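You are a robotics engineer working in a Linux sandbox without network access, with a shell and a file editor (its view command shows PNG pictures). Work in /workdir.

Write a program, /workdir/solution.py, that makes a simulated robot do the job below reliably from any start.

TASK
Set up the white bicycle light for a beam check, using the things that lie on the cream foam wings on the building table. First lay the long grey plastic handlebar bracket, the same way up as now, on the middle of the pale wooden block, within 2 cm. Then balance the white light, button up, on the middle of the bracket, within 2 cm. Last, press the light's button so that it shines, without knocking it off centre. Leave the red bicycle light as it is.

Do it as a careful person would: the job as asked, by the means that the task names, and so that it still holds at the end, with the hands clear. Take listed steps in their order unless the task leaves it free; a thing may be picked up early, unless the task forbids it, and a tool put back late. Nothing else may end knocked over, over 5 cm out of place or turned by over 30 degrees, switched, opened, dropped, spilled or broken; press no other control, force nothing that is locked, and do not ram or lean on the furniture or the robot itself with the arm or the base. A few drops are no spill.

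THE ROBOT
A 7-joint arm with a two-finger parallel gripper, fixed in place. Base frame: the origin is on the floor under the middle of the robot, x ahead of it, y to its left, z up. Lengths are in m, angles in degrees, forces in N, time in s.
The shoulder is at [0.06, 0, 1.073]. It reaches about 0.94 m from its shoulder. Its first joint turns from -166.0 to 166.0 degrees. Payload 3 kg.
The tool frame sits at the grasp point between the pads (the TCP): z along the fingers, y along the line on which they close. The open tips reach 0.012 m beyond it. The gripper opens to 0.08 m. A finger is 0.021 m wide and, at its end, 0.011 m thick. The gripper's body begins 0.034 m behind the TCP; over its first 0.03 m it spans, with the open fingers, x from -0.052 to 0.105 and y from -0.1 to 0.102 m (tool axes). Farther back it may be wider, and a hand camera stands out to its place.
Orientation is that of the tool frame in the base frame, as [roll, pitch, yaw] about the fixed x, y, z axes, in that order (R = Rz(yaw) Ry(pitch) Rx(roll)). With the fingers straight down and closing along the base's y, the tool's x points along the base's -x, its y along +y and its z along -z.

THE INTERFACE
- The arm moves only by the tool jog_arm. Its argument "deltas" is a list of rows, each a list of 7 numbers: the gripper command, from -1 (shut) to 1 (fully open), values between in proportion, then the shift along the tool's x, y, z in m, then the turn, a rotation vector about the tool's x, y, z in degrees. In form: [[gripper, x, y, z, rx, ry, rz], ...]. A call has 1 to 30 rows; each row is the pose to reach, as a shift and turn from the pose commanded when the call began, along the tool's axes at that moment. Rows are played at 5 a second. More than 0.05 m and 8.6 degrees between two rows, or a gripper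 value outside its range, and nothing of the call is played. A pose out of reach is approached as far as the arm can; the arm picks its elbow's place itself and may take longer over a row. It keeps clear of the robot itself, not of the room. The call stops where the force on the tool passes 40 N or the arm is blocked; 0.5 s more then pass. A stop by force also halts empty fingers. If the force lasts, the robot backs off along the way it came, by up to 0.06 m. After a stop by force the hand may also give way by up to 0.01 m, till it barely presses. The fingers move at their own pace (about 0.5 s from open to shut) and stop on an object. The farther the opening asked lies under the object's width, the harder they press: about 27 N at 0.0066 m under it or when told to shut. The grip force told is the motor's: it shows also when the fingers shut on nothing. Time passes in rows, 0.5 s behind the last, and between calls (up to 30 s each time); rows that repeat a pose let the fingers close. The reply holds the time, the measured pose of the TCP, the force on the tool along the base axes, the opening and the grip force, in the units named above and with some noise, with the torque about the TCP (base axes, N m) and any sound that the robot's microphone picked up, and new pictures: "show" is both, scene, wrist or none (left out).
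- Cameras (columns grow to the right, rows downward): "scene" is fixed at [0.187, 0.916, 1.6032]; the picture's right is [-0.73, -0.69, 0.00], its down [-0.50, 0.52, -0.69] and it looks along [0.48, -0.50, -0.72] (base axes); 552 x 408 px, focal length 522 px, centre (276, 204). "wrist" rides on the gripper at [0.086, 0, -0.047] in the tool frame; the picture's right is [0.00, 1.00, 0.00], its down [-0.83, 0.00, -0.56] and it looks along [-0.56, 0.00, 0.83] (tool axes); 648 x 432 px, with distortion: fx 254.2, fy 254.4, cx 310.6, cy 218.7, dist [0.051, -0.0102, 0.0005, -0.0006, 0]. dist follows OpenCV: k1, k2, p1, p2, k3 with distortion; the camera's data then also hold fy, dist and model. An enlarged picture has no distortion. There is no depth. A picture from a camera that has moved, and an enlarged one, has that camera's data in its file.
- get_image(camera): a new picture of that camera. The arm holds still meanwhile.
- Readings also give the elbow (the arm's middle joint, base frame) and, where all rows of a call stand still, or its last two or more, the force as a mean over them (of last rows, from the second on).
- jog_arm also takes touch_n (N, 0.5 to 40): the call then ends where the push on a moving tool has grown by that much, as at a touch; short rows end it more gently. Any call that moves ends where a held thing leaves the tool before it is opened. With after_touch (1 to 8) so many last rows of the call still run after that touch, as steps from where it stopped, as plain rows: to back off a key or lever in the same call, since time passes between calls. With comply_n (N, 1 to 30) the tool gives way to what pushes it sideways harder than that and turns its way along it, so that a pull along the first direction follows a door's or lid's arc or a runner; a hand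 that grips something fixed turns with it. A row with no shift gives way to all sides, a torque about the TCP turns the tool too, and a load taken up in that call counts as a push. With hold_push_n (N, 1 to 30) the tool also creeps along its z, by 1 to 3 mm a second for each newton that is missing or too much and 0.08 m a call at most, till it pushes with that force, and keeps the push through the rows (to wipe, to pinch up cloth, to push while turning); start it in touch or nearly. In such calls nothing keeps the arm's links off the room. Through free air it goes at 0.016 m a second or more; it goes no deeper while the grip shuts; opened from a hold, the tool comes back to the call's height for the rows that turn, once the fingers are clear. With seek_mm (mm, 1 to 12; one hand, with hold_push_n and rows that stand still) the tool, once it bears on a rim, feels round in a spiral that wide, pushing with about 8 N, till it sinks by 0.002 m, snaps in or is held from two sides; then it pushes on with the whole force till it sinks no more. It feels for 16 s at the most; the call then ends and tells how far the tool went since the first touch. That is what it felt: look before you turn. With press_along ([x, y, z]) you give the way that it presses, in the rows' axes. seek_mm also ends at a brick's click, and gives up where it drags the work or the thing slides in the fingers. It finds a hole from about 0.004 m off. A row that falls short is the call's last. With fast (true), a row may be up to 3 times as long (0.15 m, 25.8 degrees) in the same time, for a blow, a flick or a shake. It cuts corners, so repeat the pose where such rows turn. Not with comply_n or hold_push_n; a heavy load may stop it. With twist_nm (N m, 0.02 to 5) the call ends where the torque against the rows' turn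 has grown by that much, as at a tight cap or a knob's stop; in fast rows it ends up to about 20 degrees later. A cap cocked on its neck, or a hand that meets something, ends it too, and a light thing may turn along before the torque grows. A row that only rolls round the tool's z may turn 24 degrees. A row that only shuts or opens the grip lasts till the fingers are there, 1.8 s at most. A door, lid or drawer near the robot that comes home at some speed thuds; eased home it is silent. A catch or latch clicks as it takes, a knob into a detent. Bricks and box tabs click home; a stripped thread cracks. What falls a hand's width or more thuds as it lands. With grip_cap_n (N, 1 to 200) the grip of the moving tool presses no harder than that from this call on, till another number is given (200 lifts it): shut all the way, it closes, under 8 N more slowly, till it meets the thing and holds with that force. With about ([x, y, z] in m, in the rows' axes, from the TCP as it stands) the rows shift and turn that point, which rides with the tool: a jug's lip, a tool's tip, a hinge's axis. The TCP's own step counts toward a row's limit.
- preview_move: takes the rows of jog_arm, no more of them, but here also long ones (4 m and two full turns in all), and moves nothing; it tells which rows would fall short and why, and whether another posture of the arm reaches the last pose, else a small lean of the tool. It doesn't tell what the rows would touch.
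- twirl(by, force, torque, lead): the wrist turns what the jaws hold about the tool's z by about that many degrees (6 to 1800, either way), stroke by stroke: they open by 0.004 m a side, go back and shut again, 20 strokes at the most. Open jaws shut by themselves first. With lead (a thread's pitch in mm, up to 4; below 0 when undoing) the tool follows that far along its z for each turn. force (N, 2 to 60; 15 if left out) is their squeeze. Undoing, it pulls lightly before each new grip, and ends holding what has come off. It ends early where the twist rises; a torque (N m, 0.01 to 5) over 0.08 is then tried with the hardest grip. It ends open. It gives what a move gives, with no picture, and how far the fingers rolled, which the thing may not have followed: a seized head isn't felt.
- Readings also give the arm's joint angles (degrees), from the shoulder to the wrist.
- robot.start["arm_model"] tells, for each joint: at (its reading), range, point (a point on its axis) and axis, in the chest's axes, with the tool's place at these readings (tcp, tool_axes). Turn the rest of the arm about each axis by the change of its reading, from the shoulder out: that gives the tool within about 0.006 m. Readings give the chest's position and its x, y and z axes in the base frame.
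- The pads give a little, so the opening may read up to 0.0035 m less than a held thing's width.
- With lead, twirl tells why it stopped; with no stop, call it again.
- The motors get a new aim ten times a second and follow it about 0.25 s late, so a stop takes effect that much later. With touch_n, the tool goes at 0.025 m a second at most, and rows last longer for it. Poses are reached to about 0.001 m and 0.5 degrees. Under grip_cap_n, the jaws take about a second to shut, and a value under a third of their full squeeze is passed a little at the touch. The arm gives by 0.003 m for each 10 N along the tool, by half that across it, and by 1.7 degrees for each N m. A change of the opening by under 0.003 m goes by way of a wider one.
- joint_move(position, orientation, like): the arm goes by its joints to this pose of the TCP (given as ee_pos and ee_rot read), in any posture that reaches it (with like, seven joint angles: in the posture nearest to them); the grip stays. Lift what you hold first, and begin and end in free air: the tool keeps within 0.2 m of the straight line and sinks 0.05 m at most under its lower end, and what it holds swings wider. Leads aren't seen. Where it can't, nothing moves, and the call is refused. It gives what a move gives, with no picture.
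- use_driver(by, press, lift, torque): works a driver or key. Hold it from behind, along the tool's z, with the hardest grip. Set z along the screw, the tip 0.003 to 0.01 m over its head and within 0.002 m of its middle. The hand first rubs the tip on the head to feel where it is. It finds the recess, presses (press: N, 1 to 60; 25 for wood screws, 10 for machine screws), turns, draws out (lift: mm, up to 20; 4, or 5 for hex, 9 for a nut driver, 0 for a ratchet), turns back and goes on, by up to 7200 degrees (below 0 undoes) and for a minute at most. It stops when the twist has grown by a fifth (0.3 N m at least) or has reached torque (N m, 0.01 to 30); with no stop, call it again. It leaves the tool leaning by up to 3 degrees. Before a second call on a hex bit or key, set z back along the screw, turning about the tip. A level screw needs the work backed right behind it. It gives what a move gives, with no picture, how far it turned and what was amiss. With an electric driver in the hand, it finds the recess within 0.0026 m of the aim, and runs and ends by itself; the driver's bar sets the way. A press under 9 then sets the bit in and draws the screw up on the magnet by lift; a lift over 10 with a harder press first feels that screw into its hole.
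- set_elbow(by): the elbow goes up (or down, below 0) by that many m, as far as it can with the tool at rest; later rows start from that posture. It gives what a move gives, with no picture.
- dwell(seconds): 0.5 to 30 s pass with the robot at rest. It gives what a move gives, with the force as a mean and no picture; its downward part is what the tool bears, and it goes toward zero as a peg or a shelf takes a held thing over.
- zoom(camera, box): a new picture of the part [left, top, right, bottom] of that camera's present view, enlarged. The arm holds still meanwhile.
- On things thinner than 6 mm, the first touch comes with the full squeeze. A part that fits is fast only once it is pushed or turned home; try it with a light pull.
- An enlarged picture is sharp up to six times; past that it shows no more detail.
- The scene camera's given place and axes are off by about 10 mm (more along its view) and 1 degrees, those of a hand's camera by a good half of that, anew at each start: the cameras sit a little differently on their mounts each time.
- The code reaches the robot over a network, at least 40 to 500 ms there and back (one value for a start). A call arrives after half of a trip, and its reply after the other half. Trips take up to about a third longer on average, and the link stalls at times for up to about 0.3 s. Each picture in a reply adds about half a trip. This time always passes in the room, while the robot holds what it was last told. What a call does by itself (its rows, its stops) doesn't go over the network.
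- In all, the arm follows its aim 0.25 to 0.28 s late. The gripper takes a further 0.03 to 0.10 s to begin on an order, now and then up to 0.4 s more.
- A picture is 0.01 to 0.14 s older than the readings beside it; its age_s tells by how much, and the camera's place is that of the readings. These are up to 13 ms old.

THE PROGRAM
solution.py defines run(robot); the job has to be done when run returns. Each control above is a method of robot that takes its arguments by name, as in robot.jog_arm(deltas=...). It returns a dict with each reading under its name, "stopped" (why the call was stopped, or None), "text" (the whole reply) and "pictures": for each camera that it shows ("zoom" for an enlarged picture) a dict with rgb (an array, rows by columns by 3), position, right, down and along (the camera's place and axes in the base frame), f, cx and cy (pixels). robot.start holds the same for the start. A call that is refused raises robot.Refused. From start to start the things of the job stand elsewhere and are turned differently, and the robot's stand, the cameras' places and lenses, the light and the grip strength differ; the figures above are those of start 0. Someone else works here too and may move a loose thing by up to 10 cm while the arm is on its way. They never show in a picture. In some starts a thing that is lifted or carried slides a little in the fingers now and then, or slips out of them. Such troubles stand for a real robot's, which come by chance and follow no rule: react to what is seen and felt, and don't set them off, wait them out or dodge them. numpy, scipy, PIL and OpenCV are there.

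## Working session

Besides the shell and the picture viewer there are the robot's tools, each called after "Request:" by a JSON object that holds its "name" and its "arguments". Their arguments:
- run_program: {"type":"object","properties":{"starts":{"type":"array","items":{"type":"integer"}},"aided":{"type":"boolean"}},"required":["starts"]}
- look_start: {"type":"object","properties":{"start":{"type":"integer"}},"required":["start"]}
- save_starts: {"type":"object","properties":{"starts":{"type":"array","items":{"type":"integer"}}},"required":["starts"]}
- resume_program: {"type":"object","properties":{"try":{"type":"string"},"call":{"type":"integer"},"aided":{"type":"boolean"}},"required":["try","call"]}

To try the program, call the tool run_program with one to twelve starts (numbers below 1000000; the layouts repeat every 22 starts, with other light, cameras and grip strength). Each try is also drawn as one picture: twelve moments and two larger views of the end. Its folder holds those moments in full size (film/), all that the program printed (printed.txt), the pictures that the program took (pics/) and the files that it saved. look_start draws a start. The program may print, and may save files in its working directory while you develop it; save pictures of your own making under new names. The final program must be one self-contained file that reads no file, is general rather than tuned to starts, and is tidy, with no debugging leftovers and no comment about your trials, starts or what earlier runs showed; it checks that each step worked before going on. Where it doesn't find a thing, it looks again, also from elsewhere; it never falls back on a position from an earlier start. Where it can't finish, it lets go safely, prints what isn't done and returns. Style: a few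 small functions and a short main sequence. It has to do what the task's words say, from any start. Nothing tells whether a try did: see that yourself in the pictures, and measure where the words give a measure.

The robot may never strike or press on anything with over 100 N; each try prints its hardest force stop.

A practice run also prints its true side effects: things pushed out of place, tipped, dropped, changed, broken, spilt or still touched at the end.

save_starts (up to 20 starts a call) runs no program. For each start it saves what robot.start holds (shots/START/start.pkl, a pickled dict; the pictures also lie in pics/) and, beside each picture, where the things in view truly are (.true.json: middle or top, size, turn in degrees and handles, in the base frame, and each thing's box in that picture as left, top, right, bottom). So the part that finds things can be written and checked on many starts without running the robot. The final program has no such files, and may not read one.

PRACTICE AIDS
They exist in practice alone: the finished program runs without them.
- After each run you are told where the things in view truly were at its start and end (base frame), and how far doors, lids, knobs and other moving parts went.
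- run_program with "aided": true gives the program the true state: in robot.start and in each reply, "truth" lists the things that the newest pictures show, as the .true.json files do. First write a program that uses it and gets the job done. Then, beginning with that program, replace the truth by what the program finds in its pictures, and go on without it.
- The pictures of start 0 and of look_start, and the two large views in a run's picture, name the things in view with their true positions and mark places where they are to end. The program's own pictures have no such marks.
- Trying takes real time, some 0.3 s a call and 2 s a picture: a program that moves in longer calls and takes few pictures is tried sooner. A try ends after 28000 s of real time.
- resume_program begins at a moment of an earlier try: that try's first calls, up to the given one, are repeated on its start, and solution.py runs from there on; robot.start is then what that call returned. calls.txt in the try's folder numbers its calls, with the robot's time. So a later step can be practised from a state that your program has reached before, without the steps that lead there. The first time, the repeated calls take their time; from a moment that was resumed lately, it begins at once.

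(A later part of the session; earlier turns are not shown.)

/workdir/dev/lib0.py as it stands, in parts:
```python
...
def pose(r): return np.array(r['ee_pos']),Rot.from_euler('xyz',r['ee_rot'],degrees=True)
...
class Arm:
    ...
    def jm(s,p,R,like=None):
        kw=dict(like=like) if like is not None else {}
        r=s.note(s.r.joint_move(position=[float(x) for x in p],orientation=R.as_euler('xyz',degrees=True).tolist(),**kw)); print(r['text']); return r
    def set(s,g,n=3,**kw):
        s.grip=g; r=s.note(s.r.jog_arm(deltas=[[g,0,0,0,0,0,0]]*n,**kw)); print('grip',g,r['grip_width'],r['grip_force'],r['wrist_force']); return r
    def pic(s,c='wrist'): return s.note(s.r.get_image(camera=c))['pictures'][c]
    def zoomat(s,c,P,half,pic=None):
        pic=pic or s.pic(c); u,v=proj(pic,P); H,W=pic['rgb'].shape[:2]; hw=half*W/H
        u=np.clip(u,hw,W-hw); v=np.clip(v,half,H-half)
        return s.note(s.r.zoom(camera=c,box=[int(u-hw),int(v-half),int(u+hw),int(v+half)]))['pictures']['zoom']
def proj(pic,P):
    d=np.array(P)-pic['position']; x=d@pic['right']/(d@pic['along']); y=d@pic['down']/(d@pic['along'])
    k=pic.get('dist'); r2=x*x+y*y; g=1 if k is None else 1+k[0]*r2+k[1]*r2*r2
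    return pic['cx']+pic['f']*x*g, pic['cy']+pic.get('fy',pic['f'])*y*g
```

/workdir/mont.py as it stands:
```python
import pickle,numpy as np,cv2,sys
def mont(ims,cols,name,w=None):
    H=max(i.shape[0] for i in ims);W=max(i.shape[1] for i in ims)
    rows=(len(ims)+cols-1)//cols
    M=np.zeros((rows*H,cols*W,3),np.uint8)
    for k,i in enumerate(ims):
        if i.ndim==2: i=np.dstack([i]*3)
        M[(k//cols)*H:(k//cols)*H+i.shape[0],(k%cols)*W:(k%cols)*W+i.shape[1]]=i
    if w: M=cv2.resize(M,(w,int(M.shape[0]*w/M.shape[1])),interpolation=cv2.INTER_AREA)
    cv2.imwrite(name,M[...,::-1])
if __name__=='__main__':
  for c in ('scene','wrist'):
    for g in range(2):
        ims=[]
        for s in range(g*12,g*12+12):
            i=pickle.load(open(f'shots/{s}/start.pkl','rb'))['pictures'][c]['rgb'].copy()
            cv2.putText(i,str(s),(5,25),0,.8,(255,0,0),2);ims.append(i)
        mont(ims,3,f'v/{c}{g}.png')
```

View /workdir/v/m.png

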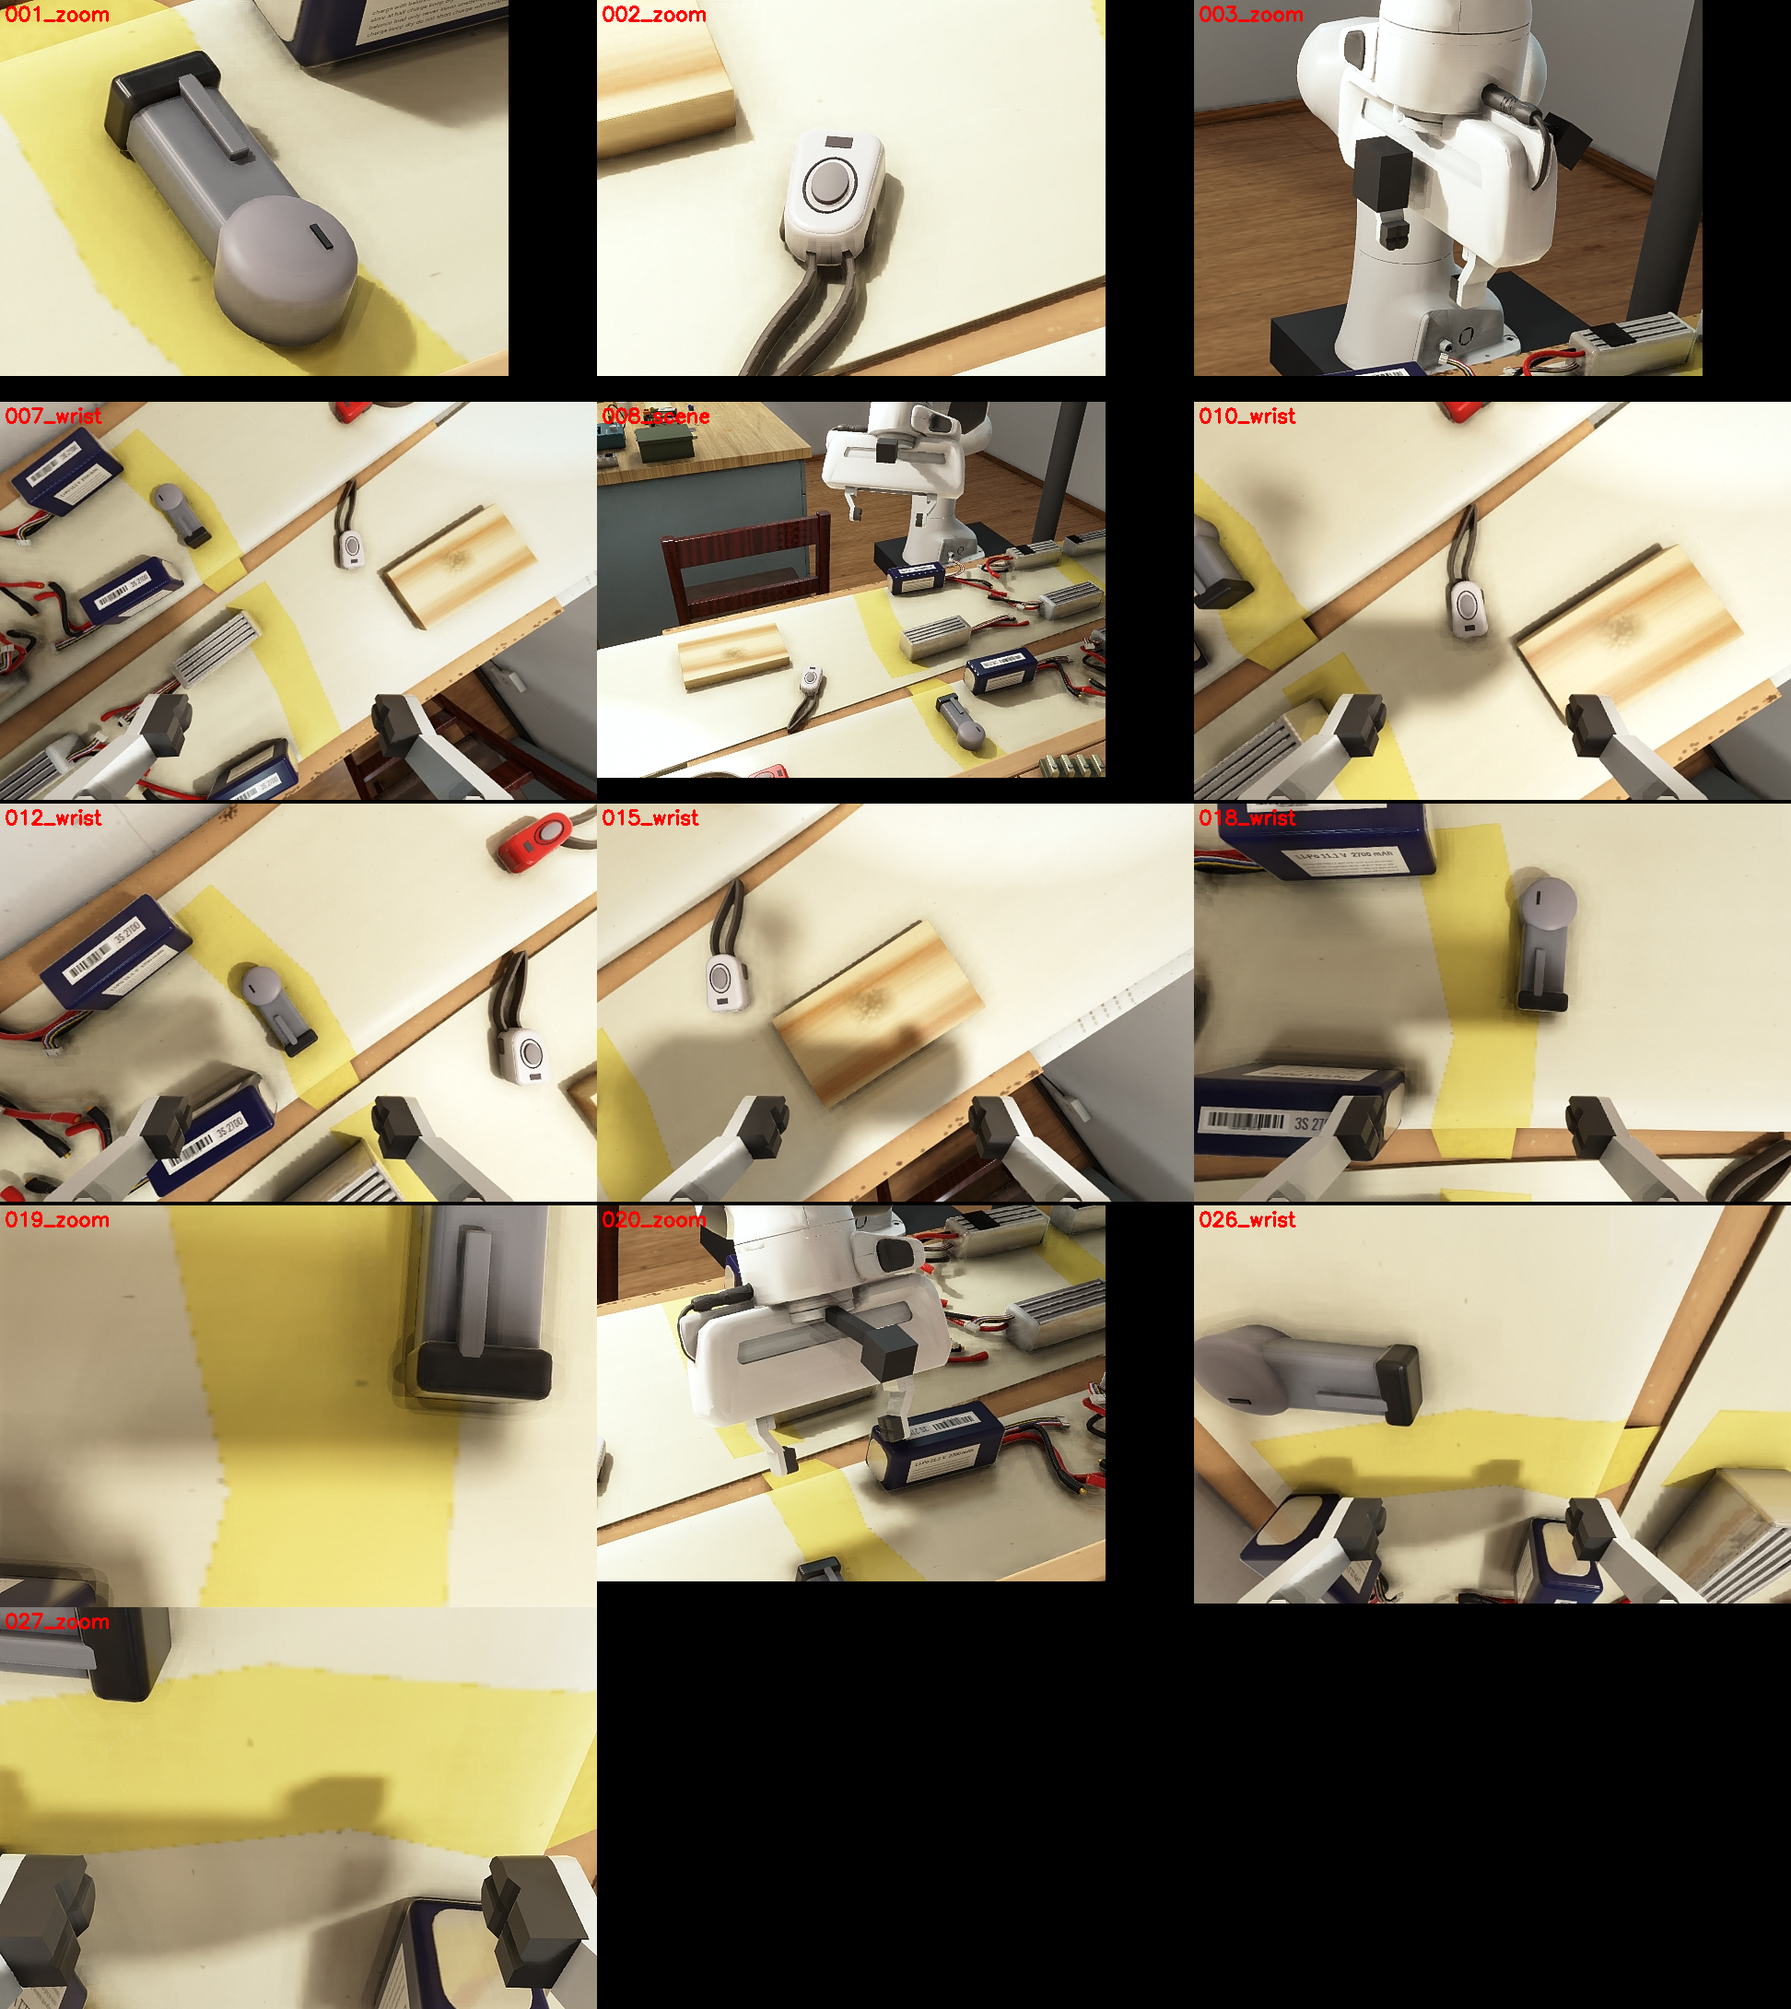

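```bash
cd /workdir; cat > dev/geo.py <<'E'
import numpy as np,pickle,json,cv2,os
def st(s): return pickle.load(open(f'/workdir/shots/{s}/start.pkl','rb'))
def loadpic(f):
    p=json.load(open(f[:-4]+'.json')); p={k:(np.array(v) if isinstance(v,list) else v) for k,v in p.items()}
    p['rgb']=cv2.imread(f)[...,::-1].copy(); return p
def ray(p,u,v):
    d=p['along']+p['right']*(u-p['cx'])/p['f']+p['down']*(v-p['cy'])/p.get('fy',p['f']); return d/np.linalg.norm(d)
def onz(p,u,v,z):
    d=ray(p,u,v); return p['position']+d*(z-p['position'][2])/d[2]
def tri(L):
    A=np.zeros((3,3));b=np.zeros(3)
    for o,d in L: M=np.eye(3)-np.outer(d,d);A+=M;b+=M@o
    return np.linalg.solve(A,b)
def truth(s):
    T={}
    for c in ('scene','wrist'):
        for t in json.load(open(f'/workdir/shots/{s}/pics/000_{c}.true.json'))['things']: T.setdefault(t['name'],t)
    return T
E
cat > dev/t.py <<'E'
from geo import *
p=st(15)['pictures']['scene']
print('shelf top front edge',[onz(p,u,v,1.06).round(3) for u,v in ((200,450-408),(400,472-408),(545,488-408))])
print('shelf lower edge',[onz(p,u,v,1.04).round(3) for u,v in ((200,458-408),(400,481-408),(545,497-408))])
print('wall foot',[onz(p,u,v,.87).round(3) for u,v in ((200,490-408),(400,522-408),(530,540-408))])
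p=st(1)['pictures']['scene']
print('shelf',[onz(p,u-552,v,1.06).round(3) for u,v in ((637,104),(553,330))])
print('corner',[onz(p,u-552,v,.87).round(3) for u,v in ((637,158),(848,152),(610,330),(915,400))])
# lamp outline rays
for s,pts in ((15,[(551,545-408),(510,620-408),(505,660-408),(520,730-408),(551,780-408)]),(9,[(440,0),(450,50),(490,100),(551,130)]),(12,[(430,0),(480,22),(540,28)]),(16,[(965-552,0),(1030-552,38),(1075-552,35)]),(13,[(780-552,0),(830-552,8),(880-552,0)])):
    p=st(s)['pictures']['scene']; print(s,p['position'])
    for z in (1.25,1.35,1.45): print('   ',z,[onz(p,u,v,z)[:2].round(2).tolist() for u,v in pts])
E
cd dev; python3 t.py; cd ..; python3 - <<'E'
import pickle,cv2
from mont import mont
ims=[]
for s in range(24,40):
    i=pickle.load(open(f'shots/{s}/start.pkl','rb'))['pictures']['scene']['rgb'].copy()
    cv2.putText(i,str(s),(5,25),0,.8,(255,0,0),2);ims.append(i)
mont(ims,4,'v/m.png',1500)
E
```

```text
shelf top front edge [array([0.238, 0.781, 1.06 ]), array([0.605, 0.814, 1.06 ]), array([0.855, 0.837, 1.06 ])]
shelf lower edge [array([0.235, 0.783, 1.04 ]), array([0.609, 0.815, 1.04 ]), array([0.863, 0.838, 1.04 ])]
wall foot [array([0.18 , 0.877, 0.87 ]), array([0.633, 0.891, 0.87 ]), array([0.904, 0.908, 0.87 ])]
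shelf [array([0.999, 0.858, 1.06 ]), array([0.279, 0.9  , 1.06 ])]
corner [array([1.024, 0.903, 0.87 ]), array([0.979, 0.296, 0.87 ]), array([0.417, 0.878, 0.87 ]), array([0.186, 0.289, 0.87 ])]
15 [0.5822 0.0372 1.6694]
    1.25 [[0.77, 0.49], [0.73, 0.38], [0.73, 0.33], [0.74, 0.26], [0.76, 0.22]]
    1.35 [[0.73, 0.38], [0.69, 0.3], [0.69, 0.26], [0.7, 0.21], [0.72, 0.18]]
    1.45 [[0.68, 0.28], [0.66, 0.22], [0.66, 0.19], [0.66, 0.15], [0.68, 0.13]]
9 [ 0.6949 -0.0698  1.6207]
    1.25 [[0.55, 0.83], [0.61, 0.67], [0.68, 0.56], [0.76, 0.53]]
    1.35 [[0.59, 0.59], [0.63, 0.47], [0.69, 0.39], [0.74, 0.37]]
    1.45 [[0.63, 0.35], [0.65, 0.27], [0.69, 0.22], [0.73, 0.2]]
12 [ 0.8275 -0.1548  1.5483]
    1.25 [[0.55, 0.84], [0.66, 0.77], [0.75, 0.79]]
    1.35 [[0.64, 0.51], [0.72, 0.46], [0.78, 0.47]]
    1.45 [[0.73, 0.17], [0.77, 0.15], [0.8, 0.16]]
16 [0.2242 0.9167 1.6632]
    1.25 [[0.35, 0.24], [0.25, 0.29], [0.2, 0.26]]
    1.35 [[0.32, 0.4], [0.24, 0.44], [0.21, 0.42]]
    1.45 [[0.29, 0.57], [0.24, 0.59], [0.21, 0.58]]
13 [0.888  0.0788 1.5035]
    1.25 [[0.17, 0.4], [0.24, 0.45], [0.24, 0.53]]
    1.35 [[0.45, 0.27], [0.49, 0.3], [0.5, 0.35]]
    1.45 [[0.74, 0.15], [0.75, 0.16], [0.75, 0.17]]
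```

View /workdir/v/m.png

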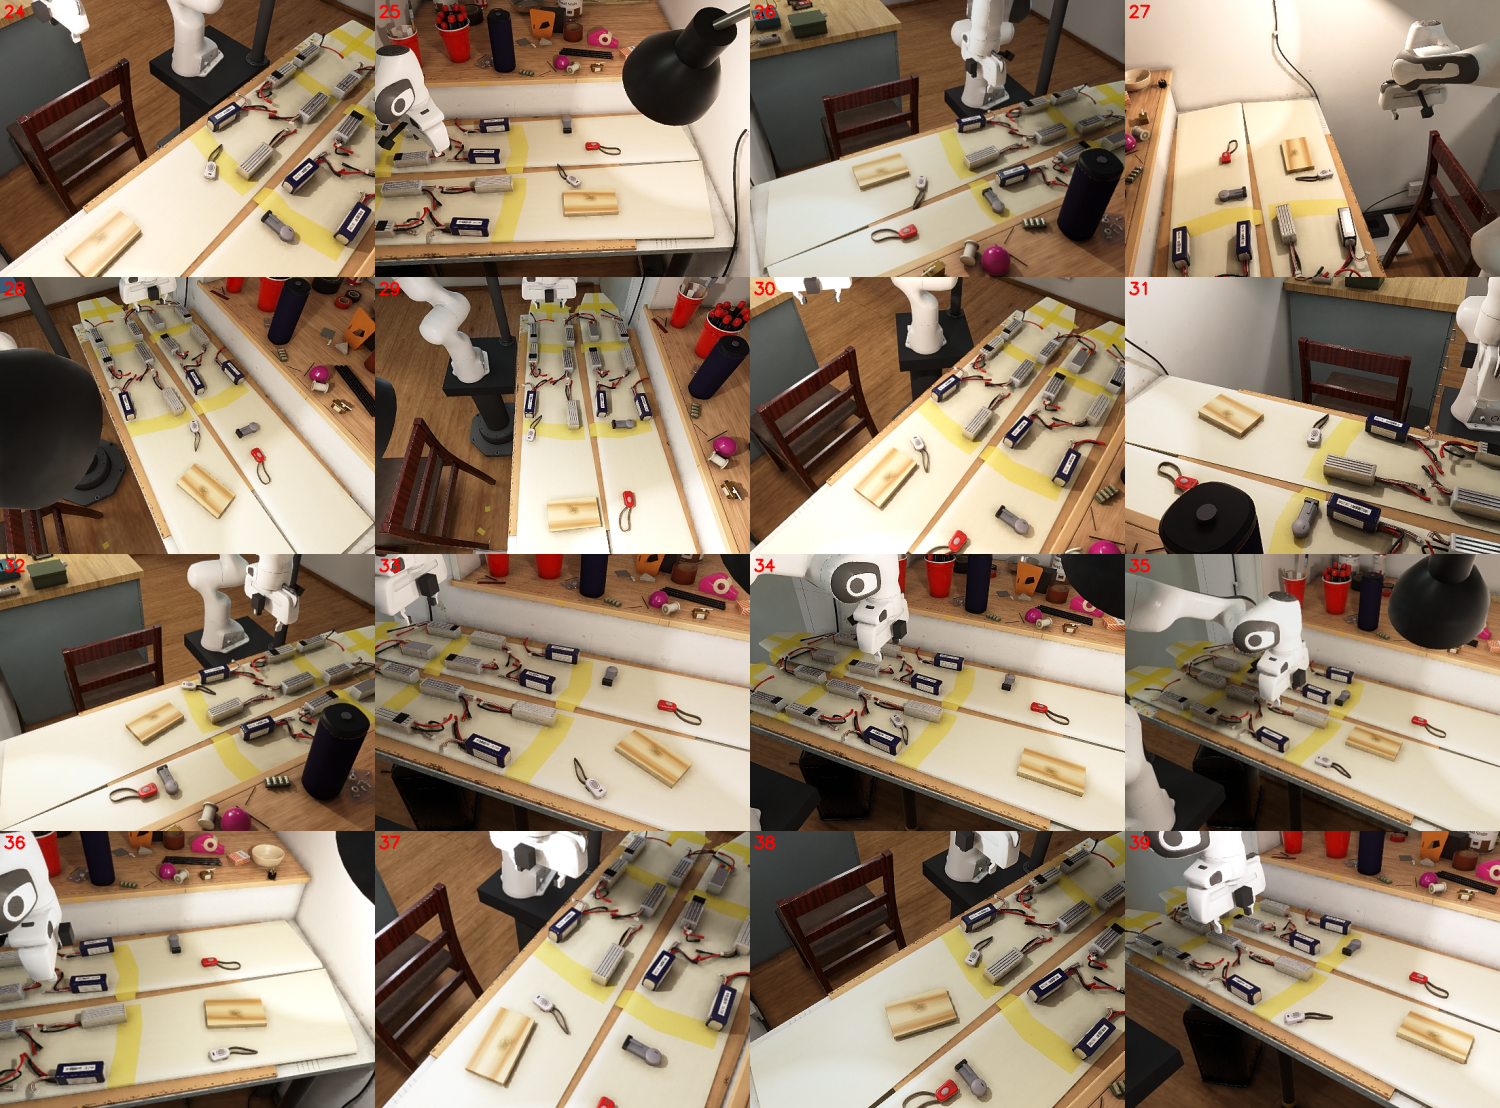

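```bash
cd /workdir; cat >> dev/geo.py <<'E'
def table_frame(s):
    """rotation angle and offset so that base = Rz(a) table + t, table = base frame of start 0"""
    for ss in (s,s%22,s%22+22):
        if not os.path.exists(f'/workdir/shots/{ss}'): continue
        for c in ('scene','wrist'):
            for t in json.load(open(f'/workdir/shots/{ss}/pics/000_{c}.true.json'))['things']:
                if t['name']=='blue battery pack' and t['size'][1]==0.106:
                    a=np.radians(round((t['yaw']+96)/45)*45); R=np.array([[np.cos(a),-np.sin(a),0],[np.sin(a),np.cos(a),0],[0,0,1]])
                    return R,np.array(t['centre'])-R@[0.293,0.329,0.915]
    return np.eye(3),np.zeros(3)
def in_table(p,s):
    R,t=table_frame(s); q=dict(p); q['position']=R.T@(p['position']-t)
    for k in ('right','down','along'): q[k]=R.T@p[k]
    return q
E
cat > dev/t.py <<'E'
from geo import *
from lib0 import proj
print([(s,round(np.degrees(np.arctan2(*table_frame(s)[0][[1,0],0]))),table_frame(s)[1][:2].round(2).tolist()) for s in range(22)])
# carve the lamp
g=np.stack(np.meshgrid(np.arange(.5,1,.01),np.arange(0,.55,.01),np.arange(1.2,1.7,.01),indexing='ij'),-1).reshape(-1,3)
ok=np.ones(len(g),bool);seen=np.zeros(len(g))
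for s in range(40):
    p=in_table(st(s)['pictures']['scene'],s); u,v=proj(p,g); inside=(u>0)&(u<551)&(v>0)&(v<407)&((g-p['position'])@p['along']>0)
    dark=cv2.dilate((p['rgb'].max(2)<75).astype(np.uint8),np.ones((15,15)))>0
    d=np.zeros(len(g),bool); d[inside]=dark[v[inside].astype(int),u[inside].astype(int)]
    ok&=~inside|d; seen+=d
G=g[ok&(seen>=3)]
for z in np.unique(G[:,2].round(2)):
    h=G[abs(G[:,2]-z)<.001]; print(z,len(h),h[:,:2].min(0).round(2),h[:,:2].max(0).round(2))
# shelf: ortho at two heights
from sys import path; path.append('..'); from mont import mont
ims=[]
for s in (25,29,36):
  for z in (1.06,0.88):
    p=in_table(st(s)['pictures']['scene'],s)
    X,Y=np.meshgrid(np.arange(0.1,1.1,.002),np.arange(1.0,0.2,-.002)); u,v=proj(p,np.dstack([X,Y,X*0+z]))
    o=cv2.remap(p['rgb'],u.astype('f4'),v.astype('f4'),1)
    for y in (0.8,0.85,0.9): cv2.line(o,(0,int((1-y)/.002)),(500,int((1-y)/.002)),(0,160,255),1)
    ims.append(o)
mont(ims[::2]+ims[1::2],3,'../v/m.png')
E
cd dev; python3 t.py
```

```text
[(0, 0, [0.0, 0.0]), (1, 0, [0.0, 0.0]), (2, 0, [0.0, 0.05]), (3, -45, [0.0, 0.0]), (4, 0, [0.0, 0.0]), (5, 0, [0.0, 0.0]), (6, 0, [0.0, 0.0]), (7, 0, [0.1, 0.0]), (8, -45, [0.07, 0.0]), (9, 0, [0.0, 0.0]), (10, 0, [0.0, 0.05]), (11, 0, [0.0, 0.05]), (12, 0, [0.05, 0.0]), (13, 0, [0.0, 0.0]), (14, 0, [0.0, 0.0]), (15, 0, [0.0, 0.0]), (16, 0, [0.0, 0.0]), (17, 0, [0.0, 0.05]), (18, 0, [0.05, 0.05]), (19, -90, [0.0, 0.0]), (20, 0, [0.0, 0.0]), (21, 0, [0.05, 0.05])]
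1.34 2 [0.95 0.52] [0.95 0.53]
1.37 1 [0.86 0.4 ] [0.86 0.4 ]
1.38 2 [0.86 0.39] [0.86 0.4 ]
1.39 4 [0.79 0.28] [0.86 0.42]
1.4 10 [0.77 0.27] [0.87 0.42]
1.41 11 [0.75 0.01] [0.85 0.41]
1.42 12 [0.76 0.  ] [0.89 0.54]
1.43 17 [0.74 0.17] [0.89 0.54]
1.44 39 [0.72 0.2 ] [0.88 0.54]
1.45 79 [0.69 0.15] [0.88 0.54]
1.46 131 [0.61 0.14] [0.88 0.54]
1.47 145 [0.51 0.12] [0.87 0.52]
1.48 182 [0.5  0.15] [0.87 0.48]
1.49 207 [0.5  0.13] [0.82 0.48]
1.5 225 [0.5  0.12] [0.84 0.48]
1.51 218 [0.5 0.1] [0.83 0.45]
1.52 190 [0.5  0.09] [0.84 0.46]
1.53 168 [0.53 0.07] [0.84 0.44]
1.54 152 [0.52 0.04] [0.84 0.48]
1.55 129 [0.51 0.05] [0.84 0.49]
1.56 67 [0.54 0.03] [0.84 0.34]
1.57 26 [0.62 0.02] [0.85 0.31]
1.58 12 [0.62 0.  ] [0.81 0.54]
```

View /workdir/v/m.png

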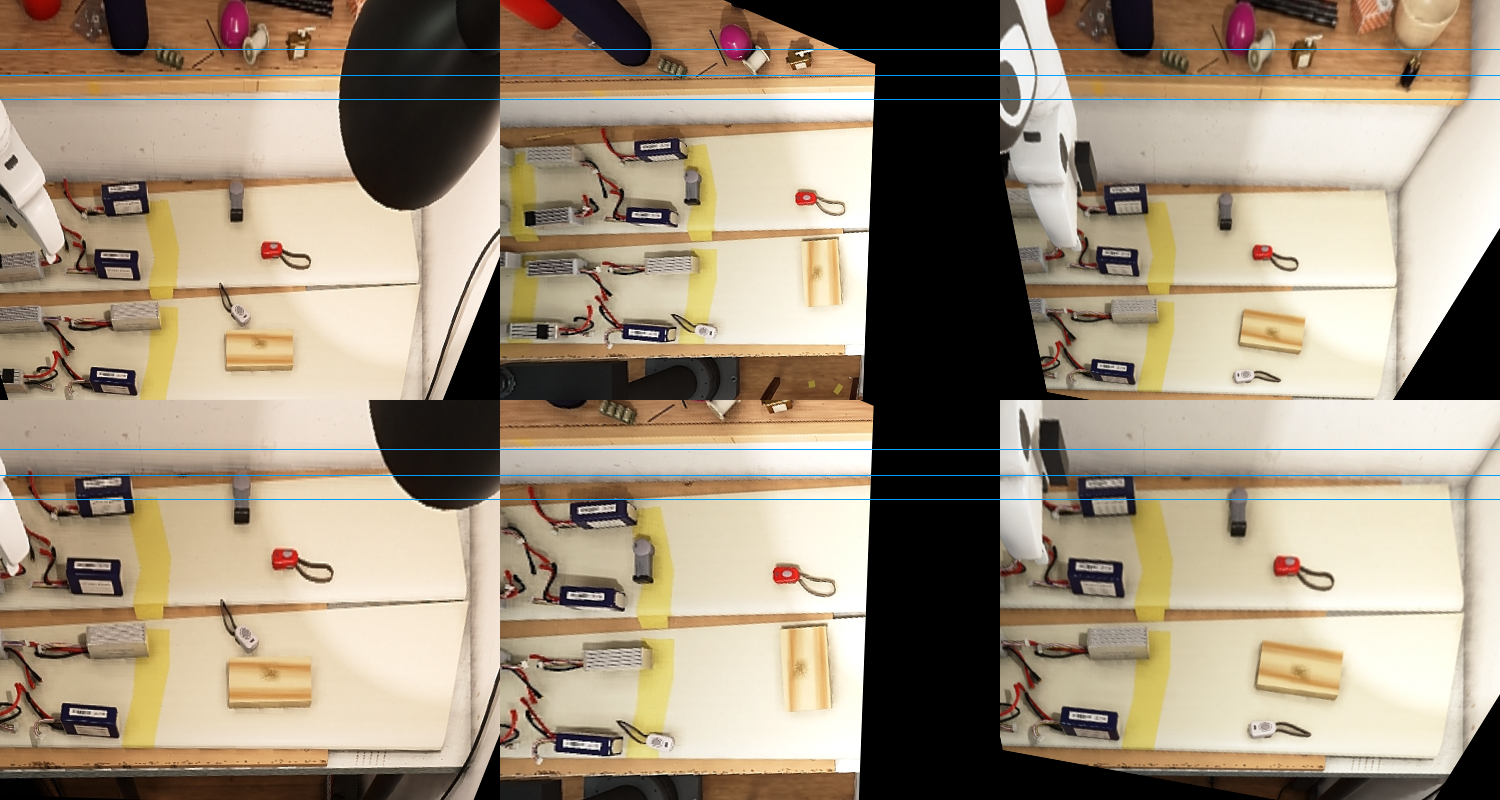

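```bash
cd /workdir; cat > dev/e2.py <<'E'
def run(robot):
    a=Arm(robot)
    sc=robot.start['pictures']['scene']
    P=np.array([0.55,0.52,1.15]); v=P-sc['position']; v/=np.linalg.norm(v)
    out=[]
    az=np.degrees(np.arctan2(v[1],v[0])); el=np.degrees(np.arcsin(-v[2]))
    # tool y along the view
    z=np.array([0,0,-1.]); z-=v*(z@v); z/=np.linalg.norm(z)
    for name,x in (('side',np.cross(v,z)),('back',v),('side2',-np.cross(v,z))):
        R=Rot.from_matrix(np.c_[x,np.cross(z,x),z])
        try: r=a.jm(P,R)
        except robot.Refused as e: print(e); continue
        out.append((pose(a.last),a.zoomat('scene',P-z*0.05,100,sc)))
    a.set(-1,5); out.append((pose(a.last),a.zoomat('scene',P,30,sc)))
    a.pic('wrist')
    pickle.dump(out,open('hand.pkl','wb'))
E
cat dev/lib0.py dev/e2.py > solution.py
```

```text
(no output)
```

Request:
{"name": "run_program", "arguments": {"starts": [4], "aided": true}}

```text
start 4: the program ran to its end; ended at 12 s after 9 calls; force stops 0; side effects: none; picture: runs/004_start4/film.png
truly, at the start (base frame, m): handlebar bracket middle [0.404, 0.659, 0.902], turned -90.0 degrees; spruce block middle [0.659, 0.398, 0.9], turned -2.0 degrees; white bicycle light middle [0.563, 0.497, 0.895], turned 62.0 degrees; white light button middle [0.564, 0.5, 0.904], slid to -0.0 (shut 0.0, open 0.001); white battery pack middle [0.344, 0.49, 0.904], turned -88.0 degrees; black battery lead middle [0.263, 0.479, 0.892], turned to -0.4 degrees (shut -70.0, open 70.0); red battery lead middle [0.259, 0.484, 0.893], turned to -0.6 degrees (shut -70.0, open 70.0); foam wing middle [0.289, 0.432, 0.884], turned -90.0 degrees; blue battery pack middle [0.293, 0.329, 0.915], turned -96.0 degrees; balance lead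 middle [0.227, 0.485, 0.9], turned to -0.9 degrees (shut -80.0, open 80.0); blue battery pack middle [0.303, 0.607, 0.914], turned -94.0 degrees; black battery lead middle [0.208, 0.475, 0.89], turned to 0.0 degrees (shut -80.0, open 80.0); red battery lead middle [0.198, 0.493, 0.89], turned to 0.0 degrees (shut -80.0, open 80.0); fibreboard building board middle [0.372, 0.555, 0.874], turned -90.0 degrees; black battery lead middle [0.172, 0.439, 0.903], turned to 0.0 degrees (shut -80.0, open 80.0); red battery lead middle [0.214, 0.345, 0.9], turned to -0.5 degrees (shut -70.0, open 70.0)
truly, at the end (base frame, m): handlebar bracket middle [0.404, 0.659, 0.902], turned -90.0 degrees; spruce block middle [0.659, 0.398, 0.9], turned -2.0 degrees; white bicycle light middle [0.563, 0.497, 0.895], turned 62.0 degrees; white light button middle [0.564, 0.5, 0.904], slid to -0.0 (shut 0.0, open 0.001); rubber strap middle [0.592, 0.543, 0.887], turned to 0.2 degrees (shut -85.0, open 85.0); red light button middle [0.675, 0.651, 0.91], slid to -0.0 (shut 0.0, open 0.001); red bicycle light middle [0.672, 0.65, 0.9], turned 0.0 degrees; white battery pack middle [0.344, 0.49, 0.904], turned -88.0 degrees; rubber strap middle [0.727, 0.631, 0.896], turned to 0.2 degrees (shut -85.0, open 85.0); blue battery pack middle [0.303, 0.607, 0.914], turned -94.0 degrees; foam wing middle [0.289, 0.432, 0.884], turned -90.0 degrees; fibreboard building board middle [0.372, 0.555, 0.874], turned -90.0 degrees; thread spool middle [0.618, 0.872, 1.078], turned -43.0 degrees; terminal block middle [0.448, 0.865, 1.069], turned -22.0 degrees; foam wing middle [0.285, 0.688, 0.883], turned -90.0 degrees; metal servo middle [0.7, 0.876, 1.076], turned -78.0 degrees
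truly, parts that move: white light button slides from 0 (shut) to 1 (open) mm: -0 at the start, -0 to -0 on the way, -0 at the end; black battery lead turns from -70 (shut) to 70 (open) degrees: -0.4 at the start, -0.4 to -0.4 on the way, -0.4 at the end; red battery lead turns from -70 (shut) to 70 (open) degrees: -0.6 at the start, -0.6 to -0.6 on the way, -0.6 at the end; balance lead turns from -80 (shut) to 80 (open) degrees: -0.9 at the start, -0.9 to -0.9 on the way, -0.9 at the end; black battery lead turns from -80 (shut) to 80 (open) degrees: 0 at the start, 0 to 0 on the way, 0 at the end; red battery lead turns from -80 (shut) to 80 (open) degrees: 0 at the start, 0 to 0 on the way, 0 at the end; black battery lead turns from -80 (shut) to 80 (open) degrees: 0 at the start, 0 to 0 on the way, 0 at the end; red battery lead turns from -70 (shut) to 70 (open) degrees: -0.5 at the start, -0.5 to -0.5 on the way, -0.5 at the end
clock: 4.6
ee_pos: [0.5496, 0.5195, 1.15]
ee_rot: [-152.9, -0.1, -19.4]
wrist_force: [-0.3, -0.2, 0.1]
wrist_torque: [0.0, 0.02, 0.01]
grip_width: 0.0802
grip_force: 0.1
joint angles: [-10.2, 29.6, 66.3, 95.3, -22.4, 47.2, -102.1]
elbow: [0.2562, 0.0432, 1.3331]
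chest position: [0.0, -0.0, 1.0729]
chest axes: [[1.0, 0.0, 0.0001], [0.0, 1.0, 0.0001], [-0.0001, -0.0001, 1.0]]
clock: 7.2
ee_pos: [0.5501, 0.5197, 1.1505]
ee_rot: [-180.0, 26.9, -109.4]
wrist_force: [0.6, 0.0, -0.3]
wrist_torque: [0.04, -0.02, 0.06]
grip_width: 0.0802
grip_force: 0.1
joint angles: [14.1, 17.6, 34.8, 95.6, 1.6, 45.2, -26.1]
elbow: [0.2027, 0.0833, 1.3515]
chest position: [0.0001, 0.0001, 1.0729]
chest axes: [[1.0, 0.0, 0.0], [0.0, 1.0, 0.0], [0.0, 0.0, 1.0]]
clock: 10.0
ee_pos: [0.5501, 0.5195, 1.1497]
ee_rot: [153.1, 0.1, 160.8]
wrist_force: [0.5, 0.2, 0.7]
wrist_torque: [-0.02, 0.01, 0.02]
grip_width: 0.0802
grip_force: 0.0
joint angles: [66.1, 16.3, -24.3, 94.8, 24.8, 48.1, 50.2]
elbow: [0.1552, 0.1313, 1.3544]
chest position: [0.0001, 0.0001, 1.0729]
chest axes: [[1.0, 0.0, 0.0], [0.0, 1.0, 0.0], [0.0, 0.0, 1.0]]
grip -1 0.0 34.4 [-0.4, 0.6, -0.1]
```

```bash
cd /workdir; cat > dev/t.py <<'E'
from geo import *
from lib0 import *
from sys import path; path.append('..'); from mont import mont
out=pickle.load(open('../runs/004_start4/hand.pkl','rb')); ims=[]
for k,((p,R),pic) in enumerate(out):
    s=.0004 if k<3 else .0001
    A,Z=np.meshgrid(np.arange(-300,300)*s,np.arange(-400,100)*s)
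    G=np.dstack([A,0*A,Z]) if k!=1 else np.dstack([0*A-0.04,A,Z])
    u,v=proj(pic,R.apply(G.reshape(-1,3))+p); o=cv2.remap(pic['rgb'],u.reshape(A.shape).astype('f4'),v.reshape(A.shape).astype('f4'),1)
    for i in range(0,600,50): cv2.line(o,(i,0),(i,500),(0,255,0) if i==300 else (0,120,255),1)
    for i in range(0,500,50): cv2.line(o,(0,i),(600,i),(0,255,0) if i==400 else (0,120,255),1)
    ims.append(o)
mont(ims,2,'../v/m.png')
E
cd dev; python3 t.py
```

```text
(no output)
```

View /workdir/v/m.png

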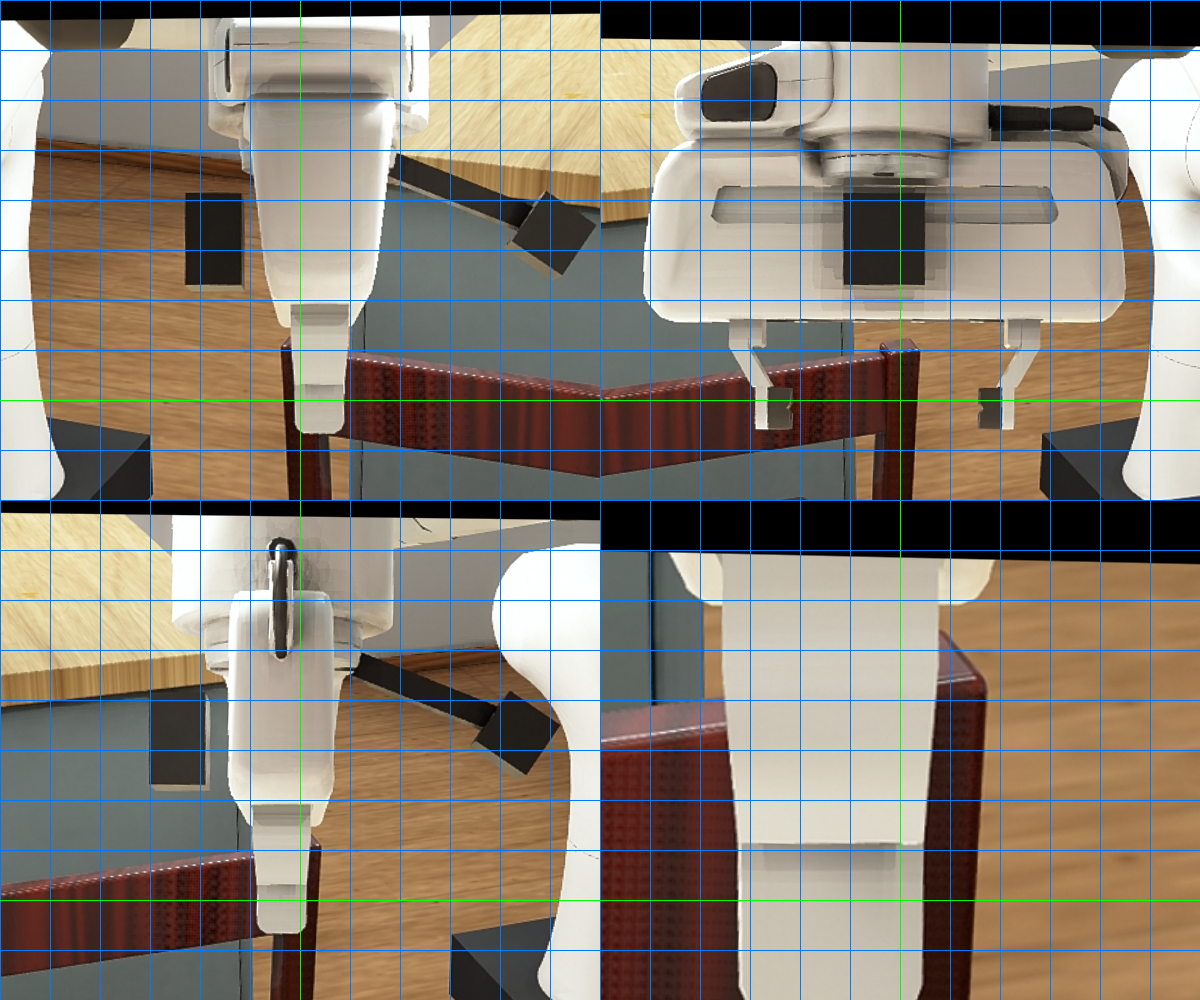

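```bash
cd /workdir; cat > dev/lib1.py <<'E'
import numpy as np, cv2, pickle
from scipy.spatial.transform import Rotation as Rot
SH=np.array([0.06,0,1.073]); UP=np.array([0,0,1.])
def pose(r): return np.array(r['ee_pos']),Rot.from_euler('xyz',r['ee_rot'],degrees=True)
def att(az,lean): return Rot.from_euler('xyz',[180,-lean,az],degrees=True)
def dirv(az): return np.array([np.cos(np.radians(az)),np.sin(np.radians(az)),0])
def bearing(p): return np.degrees(np.arctan2(p[1],p[0]-SH[0]))
def wrap(a,lo=-180,span=360): return (a-lo)%span+lo
def stretch(p,az,lean):
    z=att(az,lean).apply(UP); P=p-0.207*z-SH; ax=P@z
    return np.hypot(ax,np.linalg.norm(P-ax*z)-0.088)
def tipdrop(l): l=np.radians(abs(l)); return 0.012*np.cos(l)+0.009*np.sin(l)
class Arm:
    def __init__(s,robot):
        s.r=robot; s.last=robot.start; s.grip=1.; s.T={}; s.note(robot.start)
        p,R=pose(s.last); e=s.last['ee_rot']; g=bearing(p)-180-s.last['joint angles'][6]
        s.az=g+wrap(e[2]-g); s.lean=-e[1]
    def note(s,r):
        if 'ee_pos' in r: s.last=r
        for x in r.get('truth') or []: s.T[x['name']]=x
        return r
    @property
    def p(s): return np.array(s.last['ee_pos'])
    def go(s,p,az=None,lean=None,step=0.035,hold=1,**kw):
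        az=s.az if az is None else az; lean=s.lean if lean is None else lean; p=np.array(p); ps=s.p
        n=int(max(1,np.ceil(np.linalg.norm(p-ps)/step),np.ceil(np.hypot(az-s.az,lean-s.lean)/7)))
        way=[(ps+(p-ps)*t,att(s.az+(az-s.az)*t,s.lean+(lean-s.lean)*t)) for t in list(np.arange(1,n+1)/n)+[1]*hold]
        while way:
            p0,R0=pose(s.last); part,way=way[:20],way[20:]
            rows=[[s.grip,*R0.inv().apply(q-p0),*(R0.inv()*R).as_rotvec(degrees=True)] for q,R in part]
            r=s.note(s.r.jog_arm(deltas=np.array(rows).tolist(),**kw))
            if r['stopped']: break
        s.az,s.lean=az,lean
        p1,R1=pose(r)
        print('go',np.round(p,3),round(az),round(lean),'st %.3f'%stretch(p,az,lean),'err',np.round((p1-p)*1e3,1),'rot %.1f'%np.degrees((R1.inv()*att(az,lean)).magnitude()),'F',r['wrist_force'],'w',r['grip_width'],r['stopped'],np.round(r['joint angles']).astype(int),r.get('sound',''))
        return r
    def set(s,w,n=3,**kw):
        s.grip=g=w/0.04-1; r=s.note(s.r.jog_arm(deltas=[[g,0,0,0,0,0,0]]*n,**kw)); print('grip',w,r['grip_width'],r['grip_force'],r['wrist_force']); return r
    def pic(s,c='wrist'): return s.note(s.r.get_image(camera=c))['pictures'][c]
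    def zoomat(s,c,P,half,pic=None):
        pic=pic or s.pic(c); u,v=proj(pic,P); H,W=pic['rgb'].shape[:2]; hw=half*W/H
        u=np.clip(u,hw,W-hw); v=np.clip(v,half,H-half)
        return s.note(s.r.zoom(camera=c,box=[int(u-hw),int(v-half),int(u+hw),int(v+half)]))['pictures']['zoom']
    def tell(s,*names):
        for n in names:
            t=s.T[n]; print('   TRUE',n,t['centre'],t.get('yaw'),t.get('tilt'),t.get('foot_top_z'),t.get('now'))
def proj(pic,P):
    d=np.array(P)-pic['position']; x=d@pic['right']/(d@pic['along']); y=d@pic['down']/(d@pic['along'])
    k=pic.get('dist'); r2=x*x+y*y; g=1 if k is None else 1+k[0]*r2+k[1]*r2*r2
    return pic['cx']+pic['f']*x*g, pic['cy']+pic.get('fy',pic['f'])*y*g
BR,LI,BL,BU='handlebar bracket','white bicycle light','spruce block','white light button'
E
cat > dev/e3.py <<'E'
def minlean(pts,az,lim=0.714):
    for l in range(0,46):
        if all(stretch(p,az,l)<lim for p in pts): return l
    return 45
def run(robot):
    a=Arm(robot); sc=robot.start['pictures']['scene']; C=lambda n:np.array(a.T[n]['centre'])
    b=bearing(C(BL))+12
    a.go(SH+dirv(b)*0.55+UP*0.03,b,30); a.pic()
    # bracket
    B=C(BR); b=bearing(B); a.go(B-dirv(b)*0.13+UP*0.08,b,34); a.pic()
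    B=C(BR); b=bearing(B); K=C(BL); ax=wrap(a.T[BR]['yaw'],b-90,180); az=min(ax,b+20); off=0.018
    G=B-dirv(ax)*off; kb=bearing(K); kaz=kb-5; Kp=K-dirv(kaz)*off+UP*0.022
    lean=max(minlean([G+UP*0.005,G+UP*.03],az),minlean([Kp,Kp+UP*.03],kaz))
    G[2]=B[2]-0.011+tipdrop(lean)+0.002
    a.set(0.065,1)
    a.go(G+UP*0.035-dirv(az)*0.01,az,lean); a.go(G-UP*0.01,step=0.005,touch_n=3); a.go(a.p+UP*0.002); a.set(0,4); z0=a.p[2]
    a.pic(); a.tell(BR); a.go(a.p+UP*0.04-dirv(b)*0.02); a.pic(); a.tell(BR)
    a.go([*Kp[:2],a.p[2]+0.01],kaz,lean); a.pic(); a.tell(BR,BL)
    a.go(a.p+(C(BL)-C(BR))*[1,1,0]); a.go(a.p-UP*0.05,step=0.005,touch_n=3); a.zoomat('scene',C(BL),50,sc); a.tell(BR); a.set(0.06); a.go(a.p+UP*0.05-dirv(kb)*0.02); a.pic(); a.tell(BR,BL)
    # light
    B=C(BR); bax=wrap(a.T[BR]['yaw'],kb-90,180); lean=minlean([B+UP*0.025,B+UP*.05],bax)
    L=C(LI); b=bearing(L); az=wrap(a.T[LI]['yaw'],b-155,180)
    a.go(a.p+UP*0.02-dirv(kb)*0.08); a.go(L+UP*0.09,az,lean); a.pic(); L=C(LI); az=wrap(a.T[LI]['yaw'],b-155,180); a.set(0.055,1)
    a.go(L+UP*0.04,az); a.go(L-UP*0.01,step=0.005,touch_n=3); a.go(a.p+UP*0.003); a.set(0,4); a.pic(); a.tell(LI)
    a.go(a.p+UP*0.08); a.zoomat('scene',a.p,60,sc); a.pic(); a.tell(LI,'rubber strap')
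    a.go([*B[:2],B[2]+0.07],bax,lean); a.pic(); a.zoomat('scene',a.p,60,sc); a.tell(LI,BR,'rubber strap')
    a.go(a.p+(C(BR)-C(LI))*[1,1,0]); a.go(a.p-UP*0.07,step=0.005,touch_n=2); a.zoomat('scene',a.p,50,sc); a.tell(LI,BR,'rubber strap'); a.set(0.05); a.go(a.p+UP*0.05-dirv(kb)*0.01); a.pic(); a.zoomat('scene',B,40,sc); a.tell(LI,BR,BU,'rubber strap')
    a.set(0,4); U=C(BU); a.go(U+UP*0.025); a.pic(); r=a.go(U,step=0.002,touch_n=5); print(r['text']); a.zoomat('scene',B,40,sc); a.tell(LI,BR,BU)
    a.go(a.p+UP*0.04-dirv(kb)*0.01); a.pic(); a.zoomat('scene',B,40,sc); a.tell(LI,BR,BU)
E
cat dev/lib1.py dev/e3.py > solution.py
```

```text
(no output)
```

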